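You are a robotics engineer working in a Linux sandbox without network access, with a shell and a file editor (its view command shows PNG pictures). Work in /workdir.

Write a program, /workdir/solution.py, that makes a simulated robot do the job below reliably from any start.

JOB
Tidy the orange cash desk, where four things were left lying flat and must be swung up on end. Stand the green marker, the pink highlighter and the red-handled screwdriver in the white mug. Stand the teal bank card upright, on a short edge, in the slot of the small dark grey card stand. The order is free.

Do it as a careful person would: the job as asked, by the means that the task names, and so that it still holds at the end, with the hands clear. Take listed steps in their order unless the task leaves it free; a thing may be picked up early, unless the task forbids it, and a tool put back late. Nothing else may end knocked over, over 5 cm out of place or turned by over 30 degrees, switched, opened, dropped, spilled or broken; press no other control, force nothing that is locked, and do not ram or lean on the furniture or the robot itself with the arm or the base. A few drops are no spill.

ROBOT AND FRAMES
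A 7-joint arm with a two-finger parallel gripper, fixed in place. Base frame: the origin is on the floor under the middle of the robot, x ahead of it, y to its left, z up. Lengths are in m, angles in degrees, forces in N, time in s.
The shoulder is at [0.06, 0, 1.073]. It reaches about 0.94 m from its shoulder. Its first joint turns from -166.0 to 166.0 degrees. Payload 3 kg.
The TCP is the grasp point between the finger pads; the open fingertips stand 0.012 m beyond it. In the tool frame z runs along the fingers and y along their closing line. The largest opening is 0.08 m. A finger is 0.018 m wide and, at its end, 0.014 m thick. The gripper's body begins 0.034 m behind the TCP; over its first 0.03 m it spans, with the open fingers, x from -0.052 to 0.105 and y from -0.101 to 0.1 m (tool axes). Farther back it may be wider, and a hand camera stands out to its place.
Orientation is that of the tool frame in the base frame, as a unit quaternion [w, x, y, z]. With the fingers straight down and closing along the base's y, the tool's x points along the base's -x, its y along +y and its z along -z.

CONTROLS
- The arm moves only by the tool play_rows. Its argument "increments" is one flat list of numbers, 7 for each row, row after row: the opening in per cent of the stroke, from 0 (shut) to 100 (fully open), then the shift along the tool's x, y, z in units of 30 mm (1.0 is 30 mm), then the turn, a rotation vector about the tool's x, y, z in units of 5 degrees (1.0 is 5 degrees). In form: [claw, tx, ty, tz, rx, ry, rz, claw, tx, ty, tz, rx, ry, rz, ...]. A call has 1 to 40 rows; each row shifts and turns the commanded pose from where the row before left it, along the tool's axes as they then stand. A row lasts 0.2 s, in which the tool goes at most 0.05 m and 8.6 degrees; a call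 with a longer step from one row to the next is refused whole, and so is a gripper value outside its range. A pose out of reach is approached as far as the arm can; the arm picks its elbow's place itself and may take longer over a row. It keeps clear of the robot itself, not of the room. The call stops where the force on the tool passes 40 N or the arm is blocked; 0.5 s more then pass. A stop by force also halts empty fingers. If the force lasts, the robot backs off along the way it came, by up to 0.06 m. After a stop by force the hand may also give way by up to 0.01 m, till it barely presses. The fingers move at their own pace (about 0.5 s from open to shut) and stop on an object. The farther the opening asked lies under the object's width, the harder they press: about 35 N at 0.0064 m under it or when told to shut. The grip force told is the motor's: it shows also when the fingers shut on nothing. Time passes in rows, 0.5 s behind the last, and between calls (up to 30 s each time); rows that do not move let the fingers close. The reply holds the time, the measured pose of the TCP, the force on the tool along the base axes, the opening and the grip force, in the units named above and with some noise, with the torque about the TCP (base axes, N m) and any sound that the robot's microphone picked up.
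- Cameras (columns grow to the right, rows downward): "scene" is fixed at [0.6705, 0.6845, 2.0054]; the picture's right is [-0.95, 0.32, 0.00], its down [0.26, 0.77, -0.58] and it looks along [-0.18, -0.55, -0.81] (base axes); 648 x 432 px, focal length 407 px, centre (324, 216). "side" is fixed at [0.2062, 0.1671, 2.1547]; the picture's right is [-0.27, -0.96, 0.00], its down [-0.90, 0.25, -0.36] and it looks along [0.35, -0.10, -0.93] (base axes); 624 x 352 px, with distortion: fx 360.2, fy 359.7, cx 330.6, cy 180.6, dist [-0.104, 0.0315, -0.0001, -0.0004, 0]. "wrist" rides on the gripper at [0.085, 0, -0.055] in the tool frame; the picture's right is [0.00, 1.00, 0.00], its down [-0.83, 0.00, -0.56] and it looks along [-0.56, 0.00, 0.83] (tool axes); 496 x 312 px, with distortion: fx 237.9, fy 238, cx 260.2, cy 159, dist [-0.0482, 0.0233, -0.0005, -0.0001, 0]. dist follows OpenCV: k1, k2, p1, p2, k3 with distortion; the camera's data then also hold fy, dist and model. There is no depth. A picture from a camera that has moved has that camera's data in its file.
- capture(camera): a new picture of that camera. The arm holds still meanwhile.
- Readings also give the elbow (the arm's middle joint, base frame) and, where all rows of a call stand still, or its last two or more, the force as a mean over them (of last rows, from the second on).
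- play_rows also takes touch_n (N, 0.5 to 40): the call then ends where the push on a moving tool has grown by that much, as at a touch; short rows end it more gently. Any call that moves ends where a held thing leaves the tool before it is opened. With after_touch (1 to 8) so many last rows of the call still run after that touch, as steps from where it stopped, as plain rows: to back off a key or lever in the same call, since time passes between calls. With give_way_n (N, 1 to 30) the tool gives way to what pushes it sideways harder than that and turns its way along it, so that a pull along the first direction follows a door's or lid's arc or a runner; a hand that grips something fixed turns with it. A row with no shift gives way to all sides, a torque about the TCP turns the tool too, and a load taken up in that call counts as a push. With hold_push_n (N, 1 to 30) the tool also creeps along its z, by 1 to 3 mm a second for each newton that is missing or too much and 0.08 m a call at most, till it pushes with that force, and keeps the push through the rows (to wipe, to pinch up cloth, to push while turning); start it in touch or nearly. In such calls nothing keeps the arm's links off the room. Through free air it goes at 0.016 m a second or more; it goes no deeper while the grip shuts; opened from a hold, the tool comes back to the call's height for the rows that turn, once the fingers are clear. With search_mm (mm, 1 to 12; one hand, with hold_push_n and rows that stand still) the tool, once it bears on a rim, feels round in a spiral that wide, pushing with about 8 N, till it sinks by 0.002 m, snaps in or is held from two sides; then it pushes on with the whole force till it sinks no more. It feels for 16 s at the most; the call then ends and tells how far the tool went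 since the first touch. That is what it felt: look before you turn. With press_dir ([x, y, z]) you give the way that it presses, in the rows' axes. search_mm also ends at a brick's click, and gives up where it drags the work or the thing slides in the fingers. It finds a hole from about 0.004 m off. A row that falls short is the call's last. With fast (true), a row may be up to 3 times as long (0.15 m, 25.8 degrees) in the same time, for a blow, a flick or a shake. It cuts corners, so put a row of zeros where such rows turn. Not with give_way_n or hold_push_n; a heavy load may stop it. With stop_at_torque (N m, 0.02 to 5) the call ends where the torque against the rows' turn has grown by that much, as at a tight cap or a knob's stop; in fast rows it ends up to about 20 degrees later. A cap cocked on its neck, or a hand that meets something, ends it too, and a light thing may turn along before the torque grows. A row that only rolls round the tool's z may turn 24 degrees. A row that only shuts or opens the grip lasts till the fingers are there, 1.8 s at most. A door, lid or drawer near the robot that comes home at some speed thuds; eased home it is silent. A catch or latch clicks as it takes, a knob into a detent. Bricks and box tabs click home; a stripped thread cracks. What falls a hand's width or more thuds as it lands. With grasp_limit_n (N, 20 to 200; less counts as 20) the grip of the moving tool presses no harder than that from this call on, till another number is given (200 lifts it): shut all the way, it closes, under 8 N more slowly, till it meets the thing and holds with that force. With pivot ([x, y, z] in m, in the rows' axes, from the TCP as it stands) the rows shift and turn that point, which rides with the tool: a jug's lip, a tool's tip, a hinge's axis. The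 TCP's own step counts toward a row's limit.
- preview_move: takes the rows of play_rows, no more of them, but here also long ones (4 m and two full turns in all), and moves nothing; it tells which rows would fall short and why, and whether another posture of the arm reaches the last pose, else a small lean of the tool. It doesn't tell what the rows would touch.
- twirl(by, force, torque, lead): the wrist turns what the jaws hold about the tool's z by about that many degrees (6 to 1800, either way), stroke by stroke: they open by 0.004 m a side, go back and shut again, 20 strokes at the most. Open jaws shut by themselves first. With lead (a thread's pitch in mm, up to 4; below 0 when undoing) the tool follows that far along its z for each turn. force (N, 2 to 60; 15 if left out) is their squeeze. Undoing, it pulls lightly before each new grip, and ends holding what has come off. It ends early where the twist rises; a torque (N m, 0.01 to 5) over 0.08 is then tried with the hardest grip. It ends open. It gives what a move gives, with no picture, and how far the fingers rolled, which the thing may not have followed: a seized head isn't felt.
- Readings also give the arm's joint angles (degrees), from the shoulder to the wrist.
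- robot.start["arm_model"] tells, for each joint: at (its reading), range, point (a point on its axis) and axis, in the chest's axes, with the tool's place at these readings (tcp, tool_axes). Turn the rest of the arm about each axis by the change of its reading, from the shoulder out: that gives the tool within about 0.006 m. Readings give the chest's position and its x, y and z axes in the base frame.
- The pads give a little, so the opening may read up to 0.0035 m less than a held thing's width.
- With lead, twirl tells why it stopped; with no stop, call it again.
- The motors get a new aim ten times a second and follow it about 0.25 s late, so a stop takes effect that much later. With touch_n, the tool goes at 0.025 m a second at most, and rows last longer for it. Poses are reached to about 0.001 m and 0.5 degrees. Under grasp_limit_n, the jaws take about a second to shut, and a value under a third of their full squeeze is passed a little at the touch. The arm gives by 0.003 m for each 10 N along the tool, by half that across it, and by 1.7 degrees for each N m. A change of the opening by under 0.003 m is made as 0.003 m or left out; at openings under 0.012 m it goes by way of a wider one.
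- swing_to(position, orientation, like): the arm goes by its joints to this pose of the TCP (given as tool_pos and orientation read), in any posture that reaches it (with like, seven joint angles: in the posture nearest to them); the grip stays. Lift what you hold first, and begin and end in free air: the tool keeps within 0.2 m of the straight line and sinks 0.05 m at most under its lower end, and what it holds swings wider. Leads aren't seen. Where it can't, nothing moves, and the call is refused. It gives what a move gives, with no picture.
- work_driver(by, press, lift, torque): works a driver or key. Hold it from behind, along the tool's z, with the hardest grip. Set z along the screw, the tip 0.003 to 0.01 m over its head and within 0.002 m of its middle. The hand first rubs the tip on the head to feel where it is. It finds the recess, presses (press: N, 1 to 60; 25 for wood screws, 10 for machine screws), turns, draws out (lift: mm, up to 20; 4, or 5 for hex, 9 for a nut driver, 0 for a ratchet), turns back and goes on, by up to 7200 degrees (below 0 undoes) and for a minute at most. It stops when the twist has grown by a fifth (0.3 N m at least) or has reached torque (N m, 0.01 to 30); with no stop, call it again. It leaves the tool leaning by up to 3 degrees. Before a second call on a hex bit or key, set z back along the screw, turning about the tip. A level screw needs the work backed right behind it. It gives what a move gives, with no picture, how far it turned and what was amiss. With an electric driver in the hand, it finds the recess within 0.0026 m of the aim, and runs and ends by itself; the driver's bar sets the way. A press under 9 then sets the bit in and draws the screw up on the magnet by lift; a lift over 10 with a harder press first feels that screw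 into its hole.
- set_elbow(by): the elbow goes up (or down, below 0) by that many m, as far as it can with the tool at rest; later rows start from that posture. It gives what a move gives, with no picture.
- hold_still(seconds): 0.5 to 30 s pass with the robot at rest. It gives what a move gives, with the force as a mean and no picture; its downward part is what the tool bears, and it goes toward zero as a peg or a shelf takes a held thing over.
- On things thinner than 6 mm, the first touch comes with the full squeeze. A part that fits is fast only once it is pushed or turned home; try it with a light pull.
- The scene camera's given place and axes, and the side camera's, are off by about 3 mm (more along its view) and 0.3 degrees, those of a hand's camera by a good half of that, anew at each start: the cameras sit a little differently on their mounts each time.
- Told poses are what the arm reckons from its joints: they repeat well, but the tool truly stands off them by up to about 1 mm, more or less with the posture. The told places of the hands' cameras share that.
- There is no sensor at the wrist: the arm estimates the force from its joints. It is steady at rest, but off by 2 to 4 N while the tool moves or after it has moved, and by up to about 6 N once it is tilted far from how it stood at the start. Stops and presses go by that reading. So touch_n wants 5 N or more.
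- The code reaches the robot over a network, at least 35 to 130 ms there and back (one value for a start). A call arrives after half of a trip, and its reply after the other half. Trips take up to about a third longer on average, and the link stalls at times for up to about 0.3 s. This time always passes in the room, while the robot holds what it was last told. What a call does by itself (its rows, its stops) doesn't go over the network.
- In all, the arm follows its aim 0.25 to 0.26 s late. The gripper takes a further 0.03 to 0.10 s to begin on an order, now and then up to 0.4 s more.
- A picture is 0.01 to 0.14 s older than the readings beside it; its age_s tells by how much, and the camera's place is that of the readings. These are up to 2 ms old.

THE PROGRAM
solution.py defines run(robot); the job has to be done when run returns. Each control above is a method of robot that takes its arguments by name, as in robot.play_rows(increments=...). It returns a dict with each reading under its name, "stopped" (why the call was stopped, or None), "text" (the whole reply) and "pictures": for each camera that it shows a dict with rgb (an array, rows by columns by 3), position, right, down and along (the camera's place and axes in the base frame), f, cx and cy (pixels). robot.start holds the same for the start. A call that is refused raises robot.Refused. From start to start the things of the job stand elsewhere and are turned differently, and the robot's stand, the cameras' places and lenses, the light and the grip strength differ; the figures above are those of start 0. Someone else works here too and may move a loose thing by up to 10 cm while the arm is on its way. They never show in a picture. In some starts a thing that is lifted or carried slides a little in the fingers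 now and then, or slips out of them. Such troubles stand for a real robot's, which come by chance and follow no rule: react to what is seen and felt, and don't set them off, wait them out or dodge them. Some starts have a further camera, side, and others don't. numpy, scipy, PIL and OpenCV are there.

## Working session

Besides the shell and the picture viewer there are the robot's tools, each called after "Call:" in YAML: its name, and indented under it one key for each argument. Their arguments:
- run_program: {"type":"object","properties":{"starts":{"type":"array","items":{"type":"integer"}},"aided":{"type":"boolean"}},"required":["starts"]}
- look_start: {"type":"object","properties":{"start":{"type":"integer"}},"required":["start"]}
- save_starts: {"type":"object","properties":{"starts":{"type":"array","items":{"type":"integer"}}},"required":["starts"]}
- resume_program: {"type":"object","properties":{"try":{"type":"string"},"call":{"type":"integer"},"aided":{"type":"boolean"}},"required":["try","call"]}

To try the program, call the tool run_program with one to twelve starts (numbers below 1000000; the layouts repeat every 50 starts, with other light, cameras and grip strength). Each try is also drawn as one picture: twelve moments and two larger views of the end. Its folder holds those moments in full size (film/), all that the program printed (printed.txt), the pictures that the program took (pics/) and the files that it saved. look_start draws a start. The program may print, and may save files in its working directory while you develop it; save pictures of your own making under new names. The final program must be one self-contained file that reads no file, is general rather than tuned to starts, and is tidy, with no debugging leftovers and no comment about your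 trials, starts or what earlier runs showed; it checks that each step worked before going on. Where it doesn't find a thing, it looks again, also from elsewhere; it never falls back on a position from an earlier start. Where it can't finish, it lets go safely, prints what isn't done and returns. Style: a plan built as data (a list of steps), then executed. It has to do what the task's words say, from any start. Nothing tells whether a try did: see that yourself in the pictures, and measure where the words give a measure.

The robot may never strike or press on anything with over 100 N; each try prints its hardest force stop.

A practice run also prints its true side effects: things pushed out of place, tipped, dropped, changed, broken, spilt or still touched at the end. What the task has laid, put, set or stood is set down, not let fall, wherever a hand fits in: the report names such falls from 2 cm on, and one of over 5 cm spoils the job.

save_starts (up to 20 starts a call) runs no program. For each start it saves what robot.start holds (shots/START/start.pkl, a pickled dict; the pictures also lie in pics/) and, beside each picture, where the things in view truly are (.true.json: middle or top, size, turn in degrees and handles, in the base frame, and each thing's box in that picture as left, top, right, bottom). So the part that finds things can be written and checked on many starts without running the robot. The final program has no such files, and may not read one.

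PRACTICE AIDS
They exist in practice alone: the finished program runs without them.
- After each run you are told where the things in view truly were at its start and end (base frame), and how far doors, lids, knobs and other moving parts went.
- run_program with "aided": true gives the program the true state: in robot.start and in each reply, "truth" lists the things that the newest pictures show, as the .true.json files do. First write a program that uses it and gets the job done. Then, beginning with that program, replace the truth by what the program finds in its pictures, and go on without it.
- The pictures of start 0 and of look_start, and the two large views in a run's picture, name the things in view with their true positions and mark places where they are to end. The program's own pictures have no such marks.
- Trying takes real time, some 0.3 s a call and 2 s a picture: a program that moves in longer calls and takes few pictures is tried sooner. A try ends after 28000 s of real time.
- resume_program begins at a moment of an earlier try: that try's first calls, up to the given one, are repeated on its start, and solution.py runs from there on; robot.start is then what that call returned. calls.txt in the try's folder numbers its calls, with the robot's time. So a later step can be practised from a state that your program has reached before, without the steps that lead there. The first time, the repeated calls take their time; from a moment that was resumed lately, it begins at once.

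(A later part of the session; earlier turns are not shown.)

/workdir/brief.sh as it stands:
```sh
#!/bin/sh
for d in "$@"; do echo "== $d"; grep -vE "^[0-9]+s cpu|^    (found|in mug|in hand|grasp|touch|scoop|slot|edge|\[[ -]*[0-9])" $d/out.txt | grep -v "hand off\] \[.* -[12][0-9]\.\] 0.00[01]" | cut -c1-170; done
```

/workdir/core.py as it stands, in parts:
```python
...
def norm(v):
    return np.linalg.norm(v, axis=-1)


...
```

```bash
cd /workdir && cut -c1-190 runs/050_start164/out.txt | head -150; ./brief.sh runs/050_start154
```

```text
0s cpu0 p0 survey 
    [-2.1 -2.7  0. ] [ 0.2 -0.2  1.5] [-0.5 -0.2  0. ] orange de  card term  white mug err [-3 -2  0] card stan err [ 1 -1  0] sign  teal bank err [-1 -2  0] pink high err [-1 -1  0] green m
29s cpu19 p9 locate pink
    found white mug [0.237 0.293 0.   ] err [-1  0  0]
    found pink highlighter [ 0.372 -0.095  0.008] err [ 0 -1  0]
50s cpu20 p14 pick_up pink
    grasp tilt 30.0 width 0.0157
64s cpu22 p17 stand_in_mug pink
    in hand pink before err [-3 -2  1] after err [-3 -2  1] 0.0
    touch [-1.6  0.3 16.9]
96s cpu26 p26 check_mug pink
    found white mug [0.237 0.293 0.   ] err [-1  0  0]
    in mug pink err [-2  1 -1] lean 27.0 [1.115, 1.23]
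104s cpu27 p28 locate green
    found white mug [0.237 0.293 0.   ] err [-1  1  0]
    in mug pink err [-1  0 -2] lean 28.0 [1.115, 1.23]
    found green marker [0.182 0.115 0.009] err [ 1 -1  0]
112s cpu28 p33 pick_up green
    grasp tilt 38.0 width 0.0192
127s cpu30 p36 stand_in_mug green
    in hand green before err [ 0  1 -1] after err [ 0  1 -1] 0.0
    touch [-3.7 -0.5 14.4]
160s cpu33 p45 check_mug green
    found white mug [0.239 0.293 0.   ] err [1 0 0]
    in mug pink err [-1  0 -2] lean 28.0 [1.115, 1.23]
    in mug green err [-1  1 -1] lean 7.0 [1.116, 1.253]
167s cpu35 p47 locate red
    found white mug [0.238 0.292 0.   ] err [ 0 -1  0]
    in mug pink err [-2 -1 -1] lean 26.0 [1.115, 1.23]
    in mug green err [ 0  2 -1] lean 5.0 [1.116, 1.253]
    found red-handled screwdriver [ 0.229 -0.121  0.007] err [-1  0  0]
176s cpu37 p52 pick_up red
    [stop] play_rows stopped in row 5: the held thing left the tool; the commanded pose is now the measured one [0.5063, 0.0945, 1.1544] [-0.3, 0.6, -1.4] 187.5
red-handled screwdriver, pick_up: the hand could not back out (stopped in row 5: the held thing left the tool; the commanded pose is now the measured one)
189s cpu38 p55 locate red
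    found white mug [0.238 0.293 0.   ] err [0 0 0]
    in mug pink err [-2  0 -1] lean 28.0 [1.115, 1.23]
    in mug green err [ 0  2 -1] lean 5.0 [1.116, 1.253]
   NOT in mug red [1.109, 1.126]
    found red-handled screwdriver [ 0.231 -0.109  0.007] err [2 1 0]
200s cpu41 p62 pick_up red
    grasp tilt 1.0 width 0.0126
213s cpu42 p65 stand_in_mug red
   [HOLD CHANGED] red before err [ 0  0 -2] after err [ 1 14  7] 10.0
    [in hand off] [  6.   0. -15.] 0.0126 pic 70
    [in hand off] [  6.   0. -15.] 0.0126 pic 72
    in hand red before err [ 1 16  5] after err [ 1 16  5] 0.0
    [in hand off] [  6.   0. -15.] 0.0126 pic 73
    touch [ 0.8  1.8 52.2]
    touch [ 0.3  1.6 52.2]
    [in hand off] [  6.  -0. -16.] 0.0126 pic 75
red-handled screwdriver, stand_in_mug: the red-handled screwdriver met something on its way into the mug
    [in hand off] [  6.   0. -15.] 0.0126 pic 77
    found white mug [0.239 0.295 0.   ] err [-1  1  0]
    [in hand off] [  6.   0. -16.] 0.0126 pic 78
    in mug pink err [ 0  1 -2] lean 29.0 [1.115, 1.23]
    in mug green err [ 0  2 -1] lean 6.0 [1.116, 1.253]
260s cpu48 p79 stand_in_mug red
    [in hand off] [  6.   0. -16.] 0.0126 pic 79
    [in hand off] [  6.  -0. -16.] 0.0126 pic 81
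    [in hand off] [  6.  -0. -16.] 0.0126 pic 83
    in hand red before err [-2 16  5] after err [-2 16  5] 0.0
    [in hand off] [  6.  -0. -15.] 0.0126 pic 84
    touch [-0.4  1.4 52.3]
    touch [-0.7  1.6 52.3]
    [in hand off] [  6.  -0. -15.] 0.0126 pic 86
red-handled screwdriver, stand_in_mug: the red-handled screwdriver met something on its way into the mug
286s cpu51 p88 set_down 
305s cpu52 p88 locate red
    [truly moved] red-handled screwdriver [0.566, 0.471, 1.221] [0.611, 0.182, 1.117] locate red 88
    found white mug [0.24  0.296 0.   ] err [0 0 0]
    in mug pink err [-2 -2  0] lean 25.0 [1.115, 1.23]
    in mug green err [-3  3 -2] lean 8.0 [1.116, 1.253]
    found red-handled screwdriver [ 0.282 -0.035  0.007] err [-1 -1  0]
318s cpu54 p93 pick_up red
    grasp tilt 30.0 width 0.0126
332s cpu56 p96 stand_in_mug red
    in hand red before err [ 0 -5  2] after err [ 0 -5  2] 0.0
    touch [ 0.6 -1.1 18.3]
368s cpu59 p105 check_mug red
    found white mug [0.24  0.295 0.   ] err [0 0 0]
    in mug pink err [ 0  0 -2] lean 29.0 [1.115, 1.23]
    in mug green err [-3  2 -2] lean 7.0 [1.116, 1.253]
    in mug red err [ 2 -2  1] lean 7.0 [1.115, 1.258]
376s cpu61 p107 locate teal
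    found card stand [ 0.12  -0.371  0.   ] err [1 0 0]
381s cpu62 p110 slide_over_edge teal
    found teal bank card [0.06 0.12 0.  ] err [1 0 0]
    scoop [0.014 0.083] [ 0. 30.] 1.0
    found teal bank card [0.014 0.083 0.   ] err [0 1 0]
409s cpu68 p116 scoop_up teal
    scoop [0.014 0.083] [ 0. 30.] 1.0
424s cpu68 p120 square_up teal
    [stop] play_rows stopped in row 25: the held thing left the tool; the commanded pose is now the measured on [0.6815, -0.0046, 1.2157] [-0.1, 1.7, 0.7] 446.0
teal bank card, square_up: the move was cut short (stopped in row 25: the held thing left the tool; the commanded pose is now the measured one)
446s cpu69 p122 locate teal
    found card stand [ 0.116 -0.371  0.   ] err [-1  0  0]
454s cpu70 p127 slide_over_edge teal
    found teal bank card [ 0.395 -0.179  0.   ] err [1 0 0]
    scoop [0.014 0.058] [-10.  24.] 1.0
    found teal bank card [0.017 0.05  0.   ] err [ 0 -1  0]
    found teal bank card [0.015 0.059 0.   ] err [ 1 -1  0]
539s cpu80 p141 scoop_up teal
    scoop [0.011 0.059] [-10.  30.] 1.0
554s cpu81 p145 square_up teal
    touch [-0.  -0.5 14.7]
    [in hand off] [  0.  -0. -17.] 0.001 pic 147
    edge 0.43 err [0 0 1]
    edge hold [ 0.2 -0.  22. ] 0.001
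585s cpu82 p148 stand_in_slot teal
    slot 0.9 err [ 0 -2  0]
    touch [ 0.3 -0.1  3.6]
610s cpu82 p149 check_slot teal
618s cpu83 p151 check_all cool
    found white mug [0.233 0.296 0.   ] err [0 0 0]
    in mug pink err [ 0  0 -2] lean 29.0 [1.115, 1.23]
    in mug green err [ 0  2 -1] lean 6.0 [1.116, 1.253]
    in mug red err [ 4 -2  0] lean 12.0 [1.115, 1.258]
All four things stand where they should.
END 631.8 [('green', [1.116, 1.253], 88), ('cool', [1.11, 1.205], 0), ('pink', [1.115, 1.23], 101), ('red', [1.115, 1.258], 15), ('teal', [1.122, 1.207], 176), ('dark', [1.11, 1.152], 0)]
== runs/050_start154
    [refused] swing_to [13.6, -29.8, -20.9, 118.5, -10.1, 89.6, 85.0] [-2.0, -71.3, -22.2, 147.3, 2.1, 66.1, 44.0]
    [refused] swing_to [3.8, -50.0, -20.4, 132.9, -2.7, 77.7, 63.1] [-2.0, -71.3, -22.2, 147.3, 2.1, 66.1, 44.0]
All four things stand where they should.
END 357.0 [('green', [1.116, 1.254], 92), ('cool', [1.11, 1.205], 0), ('pink', [1.116, 1.24], 86), ('red', [1.116, 1.26], 7), ('teal', [1.122, 1.207], 4), ('dark', [1.11,
```

```bash
cd /workdir && grep -v capture runs/049_start154/calls.txt | awk '{printf "%s:%s:%s ", $1,$2,substr($4,1,2); if (NF>4) print $0}' | fold -w 200; echo; ls runs/049_start154/pics | head -400 | grep png | tr '\n' ' ' | cut -c1-2500
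```

```text
1:0.8:pl 6:4.1:sw 7:5.8:sw 9:10.3:pl 11:13.4:sw 12:15.0:sw 14:20.9:pl 16:25.2:sw 20:37.7:sw 22:39.8:sw 24:41.8:sw 26:44.8:pl 27:46.3:sw 28:47.8:sw 29:49.2:sw 30:50.7:sw 33:54.4:pl 35:56.1:pl 38:58.5:s
w 39:60.1:sw 41:62.2:sw 43:64.8:pl 44:66.4:sw 46:68.5:sw 48:71.1:pl 49:73.1:sw 50:75.3:sw 53:79.0:pl 55:81.6:pl 56:82.6:pl 57:84.8:pl 60:89.2:pl 61:91.0:pl 62:92.0:sw 63:93.8:pl 64:95.0:pl 65:96.3:pl 
69:99.4:pl 72:108.1:pl 75:109.5:pl 76:110.8:pl 77:112.1:pl 78:113.1:pl 79:115.5:pl 80:117.2:sw 81:118.8:sw 82:120.3:sw 83:121.8:sw 85:123.9:sw 89:127.3:sw 91:130.1:sw 93:133.9:pl 94:135.7:sw 96:138.2:
pl 97:142.6:pl 100:146.2:pl 102:148.8:pl 103:149.8:pl 104:152.0:pl 107:155.6:pl 108:157.5:pl 109:158.4:sw 110:160.2:pl 111:161.1:sw 112:163.1:pl 113:164.0:sw 117:169.6:pl 120:178.6:pl 123:179.9:pl 124
:181.2:pl 125:182.5:pl 126:183.5:pl 127:185.9:pl 128:187.9:sw 129:189.7:pl 130:191.5:pl 131:193.7:pl 133:195.9:sw 137:199.9:sw 139:201.5:sw 141:207.0:pl 143:209.8:pl 144:211.4:sw 145:213.1:sw 146:214.
7:sw 147:216.3:sw 150:219.7:pl 152:222.3:pl 153:223.3:pl 154:225.5:pl 157:229.2:pl 158:230.6:pl 159:232.0:pl 160:233.8:pl 161:235.6:pl 164:241.0:pl 167:249.7:pl 170:250.9:pl 171:252.2:pl 172:253.5:pl 
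173:254.5:pl 174:256.7:pl 175:261.2:pl 177:264.0:sw 181:272.6:pl 183:273.6:pl 184:279.3:pl 186:285.8:sw 189:289.0:pl 191:291.6:pl 192:293.0:pl 193:294.3:pl 194:295.7:pl 195:297.7:pl 196:299.6:sw 198:3
04.8:sw 201:308.1:pl 203:310.6:pl 204:312.0:pl 205:316.6:pl 206:318.0:pl 207:319.8:pl 208:322.4:pl 210:324.1:sw 212:325.2:pl 213:326.9:pl 214:328.4:sw 215:329.9:sw 216:331.7:sw 219:335.5:pl 220:338.7:
pl 221:340.7:pl 222:341.5:pl 223:343.7:pl 226:347.1:pl 227:348.5:pl 228:349.9:pl 229:350.8:sw 230:352.2:pl 231:353.6:pl 232:354.5:sw 233:356.3:pl 234:357.3:pl 237:364.7:pl 238:367.4:pl 239:368.5:pl 24
0:370.3:pl 241:371.3:pl 242:372.5:pl 244:374.1:pl 245:375.7:pl 246:376.7:pl 247:377.7:pl 248:378.8:pl 249:379.8:sw 250:381.4:pl 252:383.0:pl 253:385.0:pl 254:386.0:pl 255:387.2:pl 256:388.4:pl 257:389
.8:pl 258:390.8:pl 259:393.6:pl 260:394.6:pl 261:397.0:pl 262:398.6:sw 263:399.9:sw 265:401.8:sw 269:404.6:sw 270:406.8:sw 272:408.8:sw 
000_scene.png 000_side.png 000_wrist.png 002_wrist.png 003_wrist.png 004_scene.png 005_side.png 008_wrist.png 011_wrist.png 014_wrist.png 017_wrist.png 019_wrist.png 020_scene.png 021_side.png 023_wrist.png 025_wrist.png 028_wrist.png 035_scene.png 036_side.png 038_wrist.png 041_scene.png 042_side.png 045_wrist.png 048_wrist.png 051_wrist.png 054_wrist.png 059_scene.png 060_side.png 062_wrist.png 067_scene.png 068_side.png 077_scene.png 078_side.png 079_wrist.png 081_scene.png 082_side.png 085_scene.png 086_side.png 098_wrist.png 100_wrist.png 101_scene.png 102_side.png 104_wrist.png 106_wrist.png 110_wrist.png 114_scene.png 115_side.png 117_wrist.png 122_scene.png 123_side.png 132_scene.png 133_side.png 134_wrist.png 136_scene.png 137_side.png 139_scene.png 140_side.png 151_wrist.png 153_wrist.png 154_scene.png 155_side.png 157_wrist.png 159_wrist.png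 161_wrist.png 168_scene.png 169_side.png 171_wrist.png 175_scene.png 176_side.png 182_scene.png 183_side.png 185_scene.png 186_side.png 188_scene.png 189_side.png 196_wrist.png 199_wrist.png 200_scene.png 201_side.png 203_wrist.png 206_wrist.png 209_scene.png 210_side.png 212_wrist.png 219_wrist.png 222_scene.png 223_side.png 225_wrist.png 233_wrist.png 235_wrist.png 241_scene.png 242_side.png 248_scene.png 249_side.png 259_scene.png 260_side.png 267_wrist.png 276_wrist.png 291_wrist.png 293_wrist.png 294_scene.png 295_side.png 298_wrist.png 300_wrist.png 
```

```bash
cd /workdir && cat > solution.py <<'E'
def run(robot):
    print(robot.start["text"][:900])
E
sed -n 1,215p src/e_vision.py
```

```text
# ---------------------------------------------------------------- finding things in pictures

def ramp(value, zero, one):
    return np.clip((value - zero) / (one - zero), 0, 1)


def colour_maps(rgb):
    """How much each pixel looks like each colour. "cool" is whatever lacks the desk's warmth."""
    rgb = cv2.GaussianBlur(rgb.astype(np.float32), (0, 0), 0.5)
    logs = np.log(rgb + 12)
    red, blue = logs[..., 0] - logs[..., 1], logs[..., 2] - logs[..., 1]
    cool = ramp(blue, -0.65, -0.1)
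    plain = ramp(np.hypot(red, blue), 0.5, 0.3)
    rosy = ramp(red, 0.03, 0.1) * ramp(red, 0.65, 0.5)
    return {"orange": ramp(blue, -0.2, -0.5) * ramp(red, 0.05, 0.15),
            "green": ramp(red, -0.05, -0.25) * ramp(blue - 0.15 * red, -0.02, -0.12),
            "teal": ramp(red, -0.12, -0.4) * ramp(blue, 0.24, 0.14),
            "pink": rosy * ramp(red + blue, 0.05, 0.25) * ramp(rgb[..., 0], 70, 100),
            "red": ramp(red + 0.7 * blue, 0.2, 0.45) * ramp(red, 0.45, 0.6),
            "cool": cool,
            "dark": cool * ramp(rgb.max(-1), 170, 120) * ramp(blue - np.abs(red + 0.1), -0.4, -0.2),
            "pale": plain * ramp(rgb.mean(-1), 90, 140),
            "white": 1.5 * logs[..., 2],
            "shade": -4 * logs.mean(-1),
            "black": -logs.mean(-1),
            "unlit": -logs[..., 0]}


class View:
    """A picture with its camera's geometry, and with the parts that the robot hides left out."""

    def __init__(self, picture, robot_parts):
        axes = np.transpose([picture[key] for key in ("right", "down", "along")])
        self.camera = Pose(np.array(picture["position"]), axes)
        self.focal = np.array([picture["f"], picture.get("fy", picture["f"])])
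        self.centre = np.array([picture["cx"], picture["cy"]]) - 0.5
        self.lens = picture.get("dist", np.zeros(5))
        self.maps = colour_maps(np.asarray(picture["rgb"]))
        free = np.pad(np.ones(np.subtract(self.maps["cool"].shape, 4), np.float32), 2)
        for points in robot_parts:
            ahead = points[self.camera.local(points)[:, 2] > 0.02]
            if len(ahead) == len(points):
                cv2.fillConvexPoly(free, cv2.convexHull(self.pixels(ahead).astype(np.int32)), 0)
        self.maps["free"] = free

    def pixels(self, points):
        local = self.camera.local(points)
        x, y = np.moveaxis(local[..., :2] / np.maximum(local[..., 2:], 1e-3), -1, 0)
        r2 = np.minimum(x * x + y * y, 2.0)
        k1, k2, p1, p2, k3 = self.lens
        gain = 1 + r2 * (k1 + r2 * (k2 + r2 * k3)) + 2 * np.clip(p1 * y + p2 * x, -0.1, 0.1)
        return np.stack([x * gain + p2 * r2, y * gain + p1 * r2], -1) * self.focal + self.centre

    def sample(self, colour, pixels):
        table = np.clip(pixels, -9, 9999).astype(np.float32).reshape(-1, *pixels.shape[-2:])
        return cv2.remap(self.maps[colour], table, None, cv2.INTER_LINEAR).reshape(pixels.shape[:-1])

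    def match(self, thing, poses, hidden=None):
        """For each pose, how well the picture shows the thing there, and which share of the thing is in sight."""
        score = seen = 0.0
        for marks in thing.marks(poses, self.camera.p):
            pixels = self.pixels(marks.points)
            if marks.outward is None:
                free, value = self.sample("free", pixels), 2 * self.sample(marks.colour, pixels) - 1
            else:
                step = self.pixels(marks.points + marks.outward) - pixels
                pair = pixels + np.multiply.outer([-1, 1], step + 0.7 * unit(step))
                free = self.sample("free", pair).min(0)
                value = np.clip(np.subtract(*self.sample(marks.colour, pair)), -1, 1)
            free = (free > 0.99) & (True if hidden is None else ~hidden(marks.points, self.camera.p))
            score, seen = score + marks.weight * (free * value).mean(-1), seen + marks.weight * free.mean(-1)
        return score, seen


class Sighting(NamedTuple):
    pose: Pose
    score: float


def on_desk(pose, changes):
    """The pose slid along the desk and turned about the upright."""
    return Pose(pose.p + changes * (1, 1, 0), turn(UP, changes[:, 2]) @ pose.R)


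def shifted(pose, changes):
    """The pose moved along as many of its own axes as there are changes."""
    return Pose(pose.p + changes @ pose.R.T[:changes.shape[1]], np.tile(pose.R, (len(changes), 1, 1)))


def scores(thing, views, pose, hidden=None):
    """How well each view shows the thing in this pose, going by the part of it that is in sight."""
    matches = [view.match(thing, pose.pick(None), hidden) for view in views]
    return np.array([score[0] / max(seen[0], 0.25 if hidden else 0.6) for score, seen in matches])


def fit(thing, views, pose, spread, vary=on_desk, hidden=None):
    """The pose near the given one that matches the views best, with its score in the view that shows it best."""
    mean, spread = np.zeros(len(spread)), np.array(spread)
    for _ in range(11):
        changes = mean + spread * RANDOM.normal(size=(70, len(mean)))
        changes[0] = mean
        poses = vary(pose, changes)
        best = changes[np.argsort(-sum(view.match(thing, poses, hidden)[0] for view in views))[:8]]
        mean, spread = best[:4].mean(0), 0.7 * best.std(0) + 0.3 * spread
    pose = vary(pose, mean[None]).pick(0)
    return Sighting(pose, scores(thing, views, pose, hidden).max())


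def best_of(thing, views, poses, spread, **how):
    """Fits the thing from the few poses of a batch that match best, and gives the best fit."""
    def total(batch):
        return sum(view.match(thing, batch, how.get("hidden"))[0] for view in views)

    totals = np.concatenate([total(poses.pick(slice(i, i + 500))) for i in range(0, len(poses.p), 500)])
    fits = []
    for _ in range(4):
        start = poses.pick(totals.argmax())
        fits.append(fit(thing, views, start, spread, **how))
        totals[(norm(poses.p - start.p) < 3 * spread[0]) & (np.abs(poses.R - start.R).max((1, 2)) < 0.6)] = -np.inf
    return max(fits, key=lambda sighting: total(sighting.pose.pick(None))[0])


def evidence(thing, views, pose):
    """How far the views speak for the thing in this pose or, below zero, against it. What they hide counts nothing."""
    matches = [view.match(thing, pose.pick(None)) for view in views]
    return sum(score[0] - thing.sure / 2 * seen[0] for score, seen in matches)


def search_desk(views, shoulder):
    count = 3000
    yaws = RANDOM.uniform(-np.pi / 2, np.pi / 2, count)
    ahead, aside = RANDOM.uniform((0.1, -0.6), (0.7, 0.6), (count, 2)).T[..., None]
    poses = DESK.resting(shoulder + ahead * heading(yaws) + aside * heading(yaws + np.pi / 2), yaws)
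    return fit(DESK, views, best_of(DESK, views, poses, (0.05, 0.05, 0.1)).pose, (0.01, 0.01, 0.02))


def search(thing, views, scene):
    """Looks for a resting thing wherever on the desk its colour shows."""
    plain = thing.colour in ("cool", "dark")
    spots = scene[DESK].place(DESK.spots(0.012) if plain else DESK.spots(0.005) * 1.15 - 0.045 * X)
    if plain:
        spots = spots[gap(scene.solids(but=[thing, DESK, CARD, *STICKS]), spots[:, None]) > 0.01]
    spots += (thing.height + thing.rest_axes[2] @ thing.anchor) * UP
    pixels = [view.pixels(spots) for view in views]
    free = np.array([view.sample("free", at) for view, at in zip(views, pixels)])
    shown = np.array([view.sample(thing.colour, at) for view, at in zip(views, pixels)])
    share = (free * shown).sum(0) / (free.sum(0) + 0.2)
    spots = np.repeat(spots[np.argsort(-share)[:np.clip((share > 0.25).sum(), 1, 5000 // thing.turns)]], thing.turns, 0)
    poses = thing.resting(spots, (np.arange(len(spots)) + RANDOM.random(len(spots))) * 2 * np.pi / thing.turns)
    found = best_of(thing, views, poses.moved(-flat(poses.R @ thing.anchor)), (0.007, 0.007, 2 / thing.turns))
    return Sighting(search_handle(views, found.pose), found.score) if thing is MUG else found


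def search_handle(views, mug):
    poses = on_desk(mug, grid([0], [0], np.radians(np.arange(0, 360, 3))))
    return poses.pick(np.argmax(sum(view.match(HANDLE, poses)[0] for view in views)))


def search_slot(view, stand):
    changes = RANDOM.normal(size=(1500, 3)) * (0.003, 0.003, 0.03)
    return best_of(SLOT, [view], on_desk(stand, changes), (0.001, 0.001, 0.015))


def search_in_mug(stick, views, mug, expected):
    """The pose of a stick that stands in the mug, or nothing. It is placed by where it meets floor and rim."""
    def within(offsets):
        return offsets * np.minimum(1, (MUG_BORE - stick.radius) / np.maximum(norm(offsets), 1e-9))[:, None]

    def leaning(head, crossings):
        foot, rim = (np.pad(within(part), ((0, 0), (0, 1))) for part in (crossings[:, :2], crossings[:, 2:]))
        axis = unit(rim - foot + MUG_DEPTH * UP)
        return Pose(flat(mug.p) + foot + MUG_FLOOR * UP + stick.length / 2 * axis, axes_from(head * axis, X))

    def vary(pose, changes):
        axis = pose.R[:, 2]
        crossings = [(pose.p + axis * (level - pose.p[2]) / axis[2] - mug.p)[:2] for level in (MUG_FLOOR, MUG_RIM)]
        return leaning(np.sign(axis[2]), np.ravel(crossings) + changes)

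    def hidden(points, eye):
        at_rim = points + (eye - points) * (MUG_RIM - points[..., 2:]) / (eye[2] - points[..., 2:])
        return (points[..., 2] < MUG_RIM) & (norm(flat(at_rim - mug.p)) > MUG_BORE)

    count, spread = 3000, (0.003, 0.003, 0.003, 0.003)
    poses = leaning(RANDOM.choice((-1, 1), (count, 1)), RANDOM.normal(size=(count, 4)) * (0.015, 0.015, 0.04, 0.04))
    found = best_of(stick, views, poses, spread, vary=vary, hidden=hidden)
    if expected:
        near = fit(stick, views, expected, spread, vary, hidden)
        found = near if near.score > 0.85 * found.score else found
    step = 0.001
    spots = found.pose.place(np.outer(np.hstack([np.arange(a, b, step) for a, b in stick.coloured[:, :2]]), UP))
    tinted = step * sum(view.sample(stick.colour, view.pixels(spots)) @ ~hidden(spots, view.camera.p) for view in views)
    # In a single view, a stick that lies behind the mug can look like one that stands in it.
    shown = (scores(stick, views, found.pose, hidden) > stick.sure_in_mug).sum() >= (1 if expected else 2)
    return found.pose if shown and tinted > np.diff(stick.coloured[:, :2]).min() / 3 else None


def search_in_hand(stick, views, tool, hold):
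    """How the held stick sits in the fingers, between which it may have swivelled and slid."""
    def slipped(pose, changes):
        return tool.then(Pose(changes * (1, 0, 1), turn(Y, changes[:, 1]))).then(tool.inverse().then(pose))

    expected = tool.then(hold)
    changes = grid((-0.006, 0, 0.006), np.radians(np.arange(-50, 51, 2)), (0, 0.003, 0.006))
    found = best_of(stick, views, slipped(expected, changes), (0.001, 0.02, 0.001), vary=slipped)
    clearly = evidence(stick, views, found.pose) > evidence(stick, views, expected) + 0.2
    return tool.inverse().then(found.pose) if found.score > stick.sure and clearly else hold


def robot_parts(model, q, tool, opening):
    """Sets of points whose hulls cover the robot: the fingers first, then the hand, the links and the mast."""
    hand = tool.place(hand_points(opening))
    _, points, axes = model.forward(q)
    centres, radii = model.link_balls(points, axes)
    ball = unit(grid((-1, 0.01, 1), (-1, 0, 1), (-1, 0, 1)))
    links = [centre + radius * ball for centre, radius in zip(centres[0], radii)]
```

Call:
resume_program:
  try: "049_start154"
  call: 193
  aided: true

```text
start 154: the program ran to its end; ended at 294 s after 0 calls; force stops 1, the hardest at 40 N; side effects: bank card is still touched; picture: runs/051_start154/film.png
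truly, at the start (base frame, m): marker pen middle [0.375, 0.29, 1.119], turned 40.0 degrees; mug middle [0.673, 0.368, 1.157], turned 162.0 degrees; highlighter middle [0.489, 0.363, 1.118], turned 97.0 degrees; cross screwdriver middle [0.559, 0.145, 1.117], turned -90.0 degrees; bank card middle [0.387, 0.385, 1.11], turned -90.0 degrees; payment card stand first well top [0.45, -0.105, 1.122], turned -90.0 degrees; card terminal clear key middle [0.397, 0.071, 1.153], slid to -0.0 (shut 0.0, open 0.003); card terminal zero key middle [0.397, 0.045, 1.153], slid to -0.0 (shut 0.0, open 0.003); card terminal seven key middle [0.423, 0.071, 1.153], slid to -0.0 (shut 0.0, open 0.003); card terminal eight key middle [0.423, 0.045, 1.153], slid to -0.0 (shut 0.0, open 0.003); card terminal enter key middle [0.397, 0.019, 1.153], slid to -0.0 (shut 0.0, open 0.003); card terminal four key middle [0.449, 0.071, 1.153], slid to -0.0 (shut 0.0, open 0.003); card terminal nine key middle [0.423, 0.019, 1.153], slid to -0.0 (shut 0.0, open 0.003); card terminal five key middle [0.449, 0.045, 1.153], slid to -0.0 (shut 0.0, open 0.003); card terminal one key middle [0.475, 0.071, 1.153], slid to -0.0 (shut 0.0, open 0.003); card terminal six key middle [0.449, 0.019, 1.153], slid to -0.0 (shut 0.0, open 0.003)
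truly, at the end (base frame, m): marker pen middle [0.712, 0.352, 1.185], turned -38.0 degrees; mug middle [0.673, 0.368, 1.157], turned 162.0 degrees; highlighter middle [0.692, 0.385, 1.178], turned 86.0 degrees; cross screwdriver middle [0.671, 0.344, 1.188], turned 136.0 degrees; bank card middle [0.387, 0.385, 1.11], turned -90.0 degrees; payment card stand first well top [0.45, -0.105, 1.122], turned -90.0 degrees; card terminal clear key middle [0.397, 0.071, 1.153], slid to -0.0 (shut 0.0, open 0.003); card terminal seven key middle [0.423, 0.071, 1.153], slid to -0.0 (shut 0.0, open 0.003); card terminal four key middle [0.449, 0.071, 1.153], slid to -0.0 (shut 0.0, open 0.003); card terminal one key middle [0.475, 0.071, 1.153], slid to -0.0 (shut 0.0, open 0.003); camera box middle [0.221, 0.503, 0.865], turned 1.0 degrees; card terminal zero key middle [0.397, 0.045, 1.153], slid to -0.0 (shut 0.0, open 0.003); card terminal eight key middle [0.423, 0.045, 1.153], slid to -0.0 (shut 0.0, open 0.003); card terminal five key middle [0.449, 0.045, 1.153], slid to -0.0 (shut 0.0, open 0.003); card terminal two key middle [0.475, 0.045, 1.153], slid to -0.0 (shut 0.0, open 0.003); card terminal middle [0.48, 0.045, 1.141], turned -90.0 degrees
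truly, parts that move: card terminal clear key slides from 0 (shut) to 3 (open) mm: -0 at the start, -0 to -0 on the way, -0 at the end; card terminal zero key slides from 0 (shut) to 3 (open) mm: -0 at the start, -0 to -0 on the way, -0 at the end; card terminal seven key slides from 0 (shut) to 3 (open) mm: -0 at the start, -0 to -0 on the way, -0 at the end; card terminal eight key slides from 0 (shut) to 3 (open) mm: -0 at the start, -0 to -0 on the way, -0 at the end; card terminal enter key slides from 0 (shut) to 3 (open) mm: -0 at the start, -0 to -0 on the way, -0 at the end; card terminal four key slides from 0 (shut) to 3 (open) mm: -0 at the start, -0 to -0 on the way, -0 at the end; card terminal nine key slides from 0 (shut) to 3 (open) mm: -0 at the start, -0 to -0 on the way, -0 at the end; card terminal five key slides from 0 (shut) to 3 (open) mm: -0 at the start, -0 to -0 on the way, -0 at the end
time_s: 294.3
tool_pos: [0.3842, 0.3826, 1.1249]
orientation: [-0.076, -0.083, 0.994, -0.005]
wrist_force: [1.3, -2.3, -0.9]
moment: [0.13, 0.2, -0.06]
gripper_width: 0.0137
grasp_force: 0.1
joint angles: [29.8, -6.2, 17.2, 116.2, 7.3, 76.8, 35.1]
elbow: [0.0861, 0.0427, 1.3961]
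joints allow a turn about the tool's z of: [80.0, -240.0]
chest position: [-0.0, 0.0001, 1.073]
chest axes: [[1.0, 0.0, 0.0], [0.0, 1.0, 0.0], [0.0, 0.0, 1.0]]
stops so far: 1, the hardest at 40 N
stopped in row 4: the force on the tool passed its limit at 40 N (the readings are from after the stop); the commanded pose is now the measured one
```

Call:
resume_program:
  try: "049_start154"
  call: 192
  aided: true

```text
start 154: the program ran to its end; ended at 293 s after 0 calls; force stops 0; side effects: bank card is still touched; picture: runs/052_start154/film.png
truly, at the start (base frame, m): marker pen middle [0.375, 0.29, 1.119], turned 40.0 degrees; mug middle [0.673, 0.368, 1.157], turned 162.0 degrees; highlighter middle [0.489, 0.363, 1.118], turned 97.0 degrees; cross screwdriver middle [0.559, 0.145, 1.117], turned -90.0 degrees; bank card middle [0.387, 0.385, 1.11], turned -90.0 degrees; payment card stand first well top [0.45, -0.105, 1.122], turned -90.0 degrees; card terminal clear key middle [0.397, 0.071, 1.153], slid to -0.0 (shut 0.0, open 0.003); card terminal zero key middle [0.397, 0.045, 1.153], slid to -0.0 (shut 0.0, open 0.003); card terminal seven key middle [0.423, 0.071, 1.153], slid to -0.0 (shut 0.0, open 0.003); card terminal eight key middle [0.423, 0.045, 1.153], slid to -0.0 (shut 0.0, open 0.003); card terminal enter key middle [0.397, 0.019, 1.153], slid to -0.0 (shut 0.0, open 0.003); card terminal four key middle [0.449, 0.071, 1.153], slid to -0.0 (shut 0.0, open 0.003); card terminal nine key middle [0.423, 0.019, 1.153], slid to -0.0 (shut 0.0, open 0.003); card terminal five key middle [0.449, 0.045, 1.153], slid to -0.0 (shut 0.0, open 0.003); card terminal one key middle [0.475, 0.071, 1.153], slid to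 -0.0 (shut 0.0, open 0.003); card terminal six key middle [0.449, 0.019, 1.153], slid to -0.0 (shut 0.0, open 0.003)
truly, at the end (base frame, m): marker pen middle [0.712, 0.352, 1.185], turned -38.0 degrees; mug middle [0.673, 0.368, 1.157], turned 162.0 degrees; highlighter middle [0.692, 0.385, 1.178], turned 86.0 degrees; cross screwdriver middle [0.671, 0.344, 1.188], turned 136.0 degrees; bank card middle [0.387, 0.385, 1.11], turned -90.0 degrees; payment card stand first well top [0.45, -0.105, 1.122], turned -90.0 degrees; card terminal clear key middle [0.397, 0.071, 1.153], slid to -0.0 (shut 0.0, open 0.003); card terminal seven key middle [0.423, 0.071, 1.153], slid to -0.0 (shut 0.0, open 0.003); card terminal four key middle [0.449, 0.071, 1.153], slid to -0.0 (shut 0.0, open 0.003); card terminal one key middle [0.475, 0.071, 1.153], slid to -0.0 (shut 0.0, open 0.003); camera box middle [0.221, 0.503, 0.865], turned 1.0 degrees; card terminal zero key middle [0.397, 0.045, 1.153], slid to -0.0 (shut 0.0, open 0.003); card terminal eight key middle [0.423, 0.045, 1.153], slid to -0.0 (shut 0.0, open 0.003); card terminal five key middle [0.449, 0.045, 1.153], slid to -0.0 (shut 0.0, open 0.003); card terminal two key middle [0.475, 0.045, 1.153], slid to -0.0 (shut 0.0, open 0.003); card terminal middle [0.48, 0.045, 1.141], turned -90.0 degrees
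truly, parts that move: card terminal clear key slides from 0 (shut) to 3 (open) mm: -0 at the start, -0 to -0 on the way, -0 at the end; card terminal zero key slides from 0 (shut) to 3 (open) mm: -0 at the start, -0 to -0 on the way, -0 at the end; card terminal seven key slides from 0 (shut) to 3 (open) mm: -0 at the start, -0 to -0 on the way, -0 at the end; card terminal eight key slides from 0 (shut) to 3 (open) mm: -0 at the start, -0 to -0 on the way, -0 at the end; card terminal enter key slides from 0 (shut) to 3 (open) mm: -0 at the start, -0 to -0 on the way, -0 at the end; card terminal four key slides from 0 (shut) to 3 (open) mm: -0 at the start, -0 to -0 on the way, -0 at the end; card terminal nine key slides from 0 (shut) to 3 (open) mm: -0 at the start, -0 to -0 on the way, -0 at the end; card terminal five key slides from 0 (shut) to 3 (open) mm: -0 at the start, -0 to -0 on the way, -0 at the end
time_s: 293.0
tool_pos: [0.3843, 0.3828, 1.1247]
orientation: [-0.074, -0.083, 0.994, -0.004]
wrist_force: [1.8, -0.5, 5.3]
mean force: [2.15, -0.94, 4.34]
moment: [0.02, 0.23, -0.06]
gripper_width: 0.0137
grasp_force: 0.1
joint angles: [29.8, -6.3, 17.2, 116.3, 7.3, 76.6, 35.1]
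elbow: [0.086, 0.0431, 1.396]
joints allow a turn about the tool's z of: [80.0, -240.0]
chest position: [-0.0001, 0.0001, 1.073]
chest axes: [[1.0, 0.0, 0.0001], [0.0, 1.0, 0.0], [-0.0001, 0.0, 1.0]]
```

```bash
cd /workdir && sed -n 215,400p src/e_vision.py; grep -n -A48 "^def plan_drag" src/g_card.py; grep -n "DRAG_" src/*.py | head
```

```text
    links = [centre + radius * ball for centre, radius in zip(centres[0], radii)]
    posts = [np.vstack([end + post.radius * ball for end in post.pose.place([post.half, np.negative(post.half)])])
             for post in MAST + [rod(model.shoulder - 0.35 * UP, model.shoulder, 0.1)]]
    return [hand[:40:2], hand[1:40:2], hand[40:-12], hand[-12:], *links, *posts]


class Eyes:
    """Takes the pictures, moving the hand camera where needed, and keeps the scene up to date."""

    def __init__(self, robot, arm, scene):
        self.robot, self.arm, self.scene = robot, arm, scene
        self.fixed_cameras = [name for name in robot.start["pictures"] if name != "wrist"]
        self.mount_errors = {name: np.zeros(3) for name in robot.start["pictures"]}

    def view(self, camera="wrist", of_load=False):
        arm = self.arm
        parts = robot_parts(arm.model, arm.q, arm.tool, arm.width)[:2 if camera == "wrist" else None]
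        if arm.load in STICKS and not of_load:
            corners = grid((-1, 1), (-1, 1), (-1, 1)) * (arm.load.radius, arm.load.radius, arm.load.length / 2)
            parts.append(arm.tool.then(arm.hold).place(corners))
        view = View(self.robot.capture(camera=camera)["pictures"][camera], parts)
        mount = arm.tool.R if camera == "wrist" else np.eye(3)
        view.camera = view.camera.moved(-mount @ self.mount_errors[camera])
        return view

    def fixed_views(self):
        return [self.view(camera) for camera in self.fixed_cameras]

    def calibrate(self):
        """Learns from the open fingers how the hand camera sits on its mount."""
        self.arm.grip(STROKE)
        view = View(self.robot.capture(camera="wrist")["pictures"]["wrist"], [])
        guesses = shifted(self.arm.tool, 0.002 * RANDOM.normal(size=(2000, 3)))
        pads = best_of(PADS, [view], guesses, (0.0005, 0.0005, 0.0005), vary=shifted)
        if pads.score > PADS.sure:
            self.mount_errors["wrist"] = self.arm.tool.local(pads.pose.p)

    def look_at(self, target, distance=0.25, along=-UP):
        """A view of the target from the hand camera, as nearly along the given direction as the arm allows."""
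        arm, count = self.arm, 300
        sight = unit(unit(along) + RANDOM.normal(size=(count, 3)) * (0.8, 0.8, 0) * RANDOM.random((count, 1)))
        away = distance * RANDOM.uniform(1, 1.5, (count, 1))
        past_load = turn(X, 0.3 * (arm.load in STICKS))
        axes = axes_from(sight, heading(RANDOM.uniform(-np.pi, np.pi, count))) @ past_load @ turn(Y, CAMERA_TILT - 0.17)
        tools = Pose(target - away * sight - axes @ CAMERA_AT, axes)
        cost = 2 * norm(sight - unit(along)) ** 2 + 4 * away[:, 0]
        arm.swing(arm.choose([tools], np.where(arm.hand_room(tools) > 0.045, cost, np.inf), 2, "take a look")[1])
        return self.view()

    def sweep(self, views=()):
        """Views that cover the whole desk. The hand stays high, as it is not known what stands there."""
        views, close = [*views, *self.fixed_views()], []
        known = self.scene.get(DESK)
        desk = known or search_desk(views, self.arm.model.shoulder).pose
        try:
            for spot in grid((0, -0.31, 0.31), (0.15, 0.42), [0])[:, [1, 0, 2]]:
                patch = desk.place(spot + grid((-0.13, 0, 0.13), (-0.14, 0, 0.14), (0, 0.08)))
                if np.mean(sum(view.sample("free", view.pixels(patch)) for view in close) > 0) < 0.95:
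                    self.scene[DESK] = desk.moved(0.15 * UP)
                    close.append(self.look_at(desk.place(spot)[0], 0.42))
                    desk = known or search_desk(views + close, self.arm.model.shoulder).pose
        finally:
            self.scene[DESK] = desk
        return views + close

    def survey(self):
        """Finds all things on the desk, and learns from them how far the fixed cameras are off."""
        self.scene.clear()
        views = self.sweep([self.view()])
        for thing in (TERMINAL, MUG, STAND, SIGN, CARD, *STICKS):
            sighting = search(thing, views, self.scene)
            if sighting.score > thing.sure:
                self.scene[thing] = sighting.pose
        for camera, view in zip(self.fixed_cameras, views[1:]):
            fits = {thing: fit(thing, [view], self.scene[thing], (0.006, 0.006, 0.01))
                    for thing in self.scene.resting()}
            errors = [seen.pose.p - self.scene[thing].p for thing, seen in fits.items() if seen.score > thing.sure]
            if errors:
                self.mount_errors[camera] += np.median(errors, 0)

    def moved_things(self):
        """The resting things that the fixed cameras show in another place, which is then noted."""
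        views, moved = self.fixed_views(), []
        for thing in self.scene.resting():
            known = self.scene[thing]
            here = fit(thing, views, known, (0.003, 0.003, 0.02))
            if here.score > thing.sure and norm(here.pose.p - known.p) < 0.018:
                continue
            there = search(thing, views, self.scene)
            gain = evidence(thing, views, there.pose) - evidence(thing, views, known)
            if there.score > thing.sure + 0.05 and gain > 0.15 and 0.018 < norm(there.pose.p - known.p) < 0.15:
                self.scene[thing] = there.pose
                moved.append(thing)
        return moved

    def find(self, thing):
        """Measures a resting thing from near by and gives that view. If it is gone, the search widens."""
        for gather in (None, self.fixed_views, self.sweep):
            if gather:
                guess = search(thing, gather(), self.scene)
                if guess.score > 0.7 * thing.sure:
                    self.scene[thing] = guess.pose
            for _ in range(2 if thing in self.scene else 0):
                expected = self.scene[thing]
                view = self.look_at(expected.place(thing.anchor * (thing is MUG))[0])
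                sighting = search(thing, [view], self.scene)
                if sighting.score < thing.sure:
                    break
                self.scene[thing] = sighting.pose
                if norm(sighting.pose.p - expected.p) < 0.04:
                    return view
        self.scene.pop(thing, None)
        raise Setback(f"cannot see the {thing.name}")

    def confirm(self, thing):
        """A last look from just above a lying thing."""
        expected = self.scene[thing]
        sighting = fit(thing, [self.view()], expected, (0.003, 0.003, 0.03))
        across, _, along = np.abs(expected.local(sighting.pose.p))
        turned = expected.angle_to(sighting.pose)
        if sighting.score < 0.8 * thing.sure or across > 0.004 or along > 0.012 or turned > 0.1:
            raise Setback(f"the {thing.name} is no longer where it was")

    def look_into_mug(self):
        """Measures the mug from two sides, and notes which sticks stand in it, and how."""
        scene, views = self.scene, [self.find(MUG)]
        sticks = [stick for stick in STICKS if stick not in scene.resting() and stick is not self.arm.load]
        mouth, first = scene[MUG].p + MUG_HEIGHT * UP, unit(scene[MUG].p - views[0].camera.p)
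        outward = unit(flat(mouth - self.arm.model.shoulder))
        aside = np.copysign(1, first @ np.cross(UP, outward)) * np.cross(UP, outward)
        views.append(self.look_at(mouth, along=first - 0.6 * aside))
        scene[MUG] = search_handle(views, fit(MUG, views, scene[MUG], (0.002, 0.002), shifted).pose)
        further = [0.7 * outward + side - UP for side in (aside, -aside)]
        for stick in sticks:
            expected = scene[stick] if stick in scene.standing else None
            pose = search_in_mug(stick, views, scene[MUG], expected)
            while expected and further and not pose:
                views.append(self.look_at(mouth, along=further.pop(0)))
                pose = search_in_mug(stick, views, scene[MUG], expected)
            if pose:
                scene[stick] = pose
                scene.standing.add(stick)
            elif stick in scene.standing:
                scene.standing.remove(stick)
                del scene[stick]

    def measure_edge(self, view, edge):
        """Corrects the desk's place by this stretch of its edge, if the view shows it."""
        sighting = fit(DESK_EDGE, [view], edge, (0.004,), shifted)
        if sighting.score > DESK_EDGE.sure:
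            self.scene[DESK] = self.scene[DESK].moved(sighting.pose.p - edge.p)

    def stick_has_slid(self):
        """Measures the held stick anew, and tells whether its ends are well off where they were thought to be."""
        arm, before = self.arm, self.arm.hold
        # The hand camera sees a stick that points away from it end on, which tells little.
        cameras = self.fixed_cameras + ["wrist"] * int(before.p[0] > 0)
        arm.hold = search_in_hand(arm.load, [self.view(camera, of_load=True) for camera in cameras], arm.tool, before)
        centres = arm.load.balls()[0]
        return norm(arm.hold.place(centres) - before.place(centres)).max() > 0.006

    def measure_hold(self):
        """How the squared card sits in the fingers, or nothing if it does not show there."""
        tool = self.arm.tool
        holds = grid(np.arange(-0.02, 0.021, 0.002), np.arange(-0.003, 0.0031, 0.0005), [CARD_HOLD - CARD_LENGTH / 2])
        edge = best_of(CARD_EDGE, [self.view()], shifted(tool, holds), (0.001, 0.0003), vary=shifted)
        return tool.inverse().then(edge.pose) if edge.score > CARD_EDGE.sure else None

    def look_at_slot(self):
        """Notes whether the card stands in the slot. That takes two views, as it may also lie behind the stand."""
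        def hidden(points, _):
            return points[..., 2] < SLOT_TOP + 0.004

        stand = self.scene[STAND]
        upright = Pose(stand.p + (STAND_BASE + CARD_LENGTH / 2) * UP, stand.R)
        across = stand.R[:, 1] * np.sign(stand.R[:, 1] @ (stand.p - self.arm.model.shoulder))
        views = [self.look_at(upright.p, along=across + aside * stand.R[:, 0] - 0.7 * UP) for aside in (-0.5, 0.5)]
        pose = fit(CARD, views, upright, (0.002, 0.002, 0.02), hidden=hidden).pose
        if scores(CARD, views, pose, hidden).min() > 0.8 * CARD.sure and norm(pose.p - upright.p) < 0.012:
            self.scene[CARD] = upright
            self.scene.standing.add(CARD)
        else:
            self.scene.pop(CARD, None)
            self.scene.standing.discard(CARD)


121:def plan_drag(arm, scene, site):
122-    """Tool poses that slide the card under the fingertips to the site, or a good part of the way, and the posture."""
123-    card, others = scene[CARD], scene.solids(but=[CARD, DESK])
124-    start, goal = slide_ends(card, site)
125-    stops = start + RANDOM.normal(size=(3000, 4)) * (0.15, 0.15, 0, 0.7) * RANDOM.random((3000, 1))
126-    stops[:200] = goal
127-    space, excess = judge_slides(start, stops, others)
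128-    later_space, later_excess = judge_slides(stops, goal, others)
129-    length, short = norm((stops - start) * (1, 1, 0, 0.06)), (stops != goal).any(1)
130-    rest = Lanes(arm, scene, site.p).length_from(stops[:, :3]) + 0.06 * np.abs(goal[3] - stops[:, 3])
131-    cost = 4 * length + 10 * rest + 15 * excess + short * (1.5 + 8 * later_excess + 2 * (later_space.min(0) < 0.006))
132-    usable = space.min(0) > np.minimum(0.004, space[0] - 0.001)
133-    usable &= ~short | ((scene.inland(stops[:, :3]) > 0.02) & (length > 0.03))
134-    propped = scene.propped(CARD)
135-    if propped:
136-        # It is drawn off by the shortest way and by its far end, so as not to take along what it rests on.
137-        cost += 100 * length + 10 * (space[-1] < 0.005)
138-    stops, cost, short, count = stops[usable], cost[usable], short[usable], usable.sum()
139-
140-    # The hand always leans a little, so that the fingertips bear on one edge and not flat.
141-    tilt, yaw = RANDOM.uniform((-0.16, -np.pi), (0.36, np.pi), (count, 2)).T
142-    tilt += 0.14 * np.sign(tilt)
143-    off_centre = RANDOM.uniform(-1, 1, (count, 3)) * (0.01, 0, 0.022) * (short & (RANDOM.random(count) < 0.5))[:, None]
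144-    axes = axes_from(-UP, heading(start[3] + yaw)) @ turn(Y, tilt)
145-    tip = FINGERTIP * axes[..., 2] - FINGER_HALF_WIDTH * np.sign(tilt)[:, None] * axes[..., 0]
146-    press = Pose(card.place(off_centre + 0.006 * UP) - tip, axes)
147-    tools = slides(start, stops, 7).then(card.inverse().then(press))
148-    room = gap(others, tools.place(hand_points(DRAG_OPENING))).min(0)
149-    cost += 2 * tilt ** 2 + 0.3 * np.sin(yaw) ** 2 + 60 * np.maximum(0, 0.015 - room)
150-    cost += -50 * gap(others, (press.p + tip)[:, None]) if propped else 20 * norm(off_centre)
151-    chain = [press.moved(0.06 * UP), press, tools.pick(2), tools.pick(4), tools.pick(6)]
152-    best, posture = arm.choose(chain, np.where(room > 0.004, cost, np.inf), 2, "slide the card")
153-    return press.pick(best), tools.pick((6, best)), posture
154-
155-
156-def upright_tool(place, yaw):
157-    """The tool pointing down, holding an upright card whose lower edge has its middle at this place."""
158-    return Pose(place + CARD_HOLD * UP, axes_from(-UP, heading(yaw)))
159-
160-
161-def plan_squaring(arm, scene):
162-    """A tool pose that stands the card on bare desk near the stand, turned as it will go in, and the posture."""
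163-    stand, count = scene[STAND], 300
164-    yaw = bearing(stand.R[:, 0]) + np.pi * RANDOM.integers(2, size=count)
165-    spots = stand.p + RANDOM.uniform(0.05, 0.25, (count, 1)) * heading(RANDOM.uniform(-np.pi, np.pi, count))
166-    tools, others = upright_tool(spots, yaw), scene.solids(but=[DESK])
167-    seated = upright_tool(np.tile(stand.p + STAND_BASE * UP, (count, 1)), yaw)
168-    bare = gap(others, tools.place(grid(np.linspace(-0.09, 0.04, 6), [0], [CARD_HOLD - 0.005])))
169-    room, room_at_slot = (gap(others, poses.place(hand_points(0.03))) for poses in (tools, seated))
src/g_card.py:4:DRAG_OPENING = 0.014
src/g_card.py:5:DRAG_PUSHES = (5, 5, 6.5, 8, 8)
src/g_card.py:148:    room = gap(others, tools.place(hand_points(DRAG_OPENING))).min(0)
src/h_job.py:135:        arm.grip(DRAG_OPENING)
src/h_job.py:141:            for push in DRAG_PUSHES:
```

```bash
cd /workdir && cat > solution.py <<'E'
import numpy as np
from scipy.spatial.transform import Rotation
def run(robot):
    R=Rotation.from_quat(np.roll(robot.start["orientation"],-1)).as_matrix()
    def go(d,n):
        s=(R.T@np.array(d)/np.linalg.norm(d)*0.003/0.03).tolist()
        r=robot.play_rows(increments=[17.5,0,0,0,0,0,0]*2+[17.5,*s,0,0,0]*n,hold_push_n=5)
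        print(d,r['tool_pos'],r['wrist_force'],r['gripper_width'],r['joint angles'],r['stopped'])
    for d in ([-1,-0.5,0],[1,0.5,0],[-1,0,0],[1,0,0],[-1,-1,0],[1,1,0],[-1,0.5,0],[1,-0.5,0]):
        go(d,5)
E
```

```text
(no output)
```

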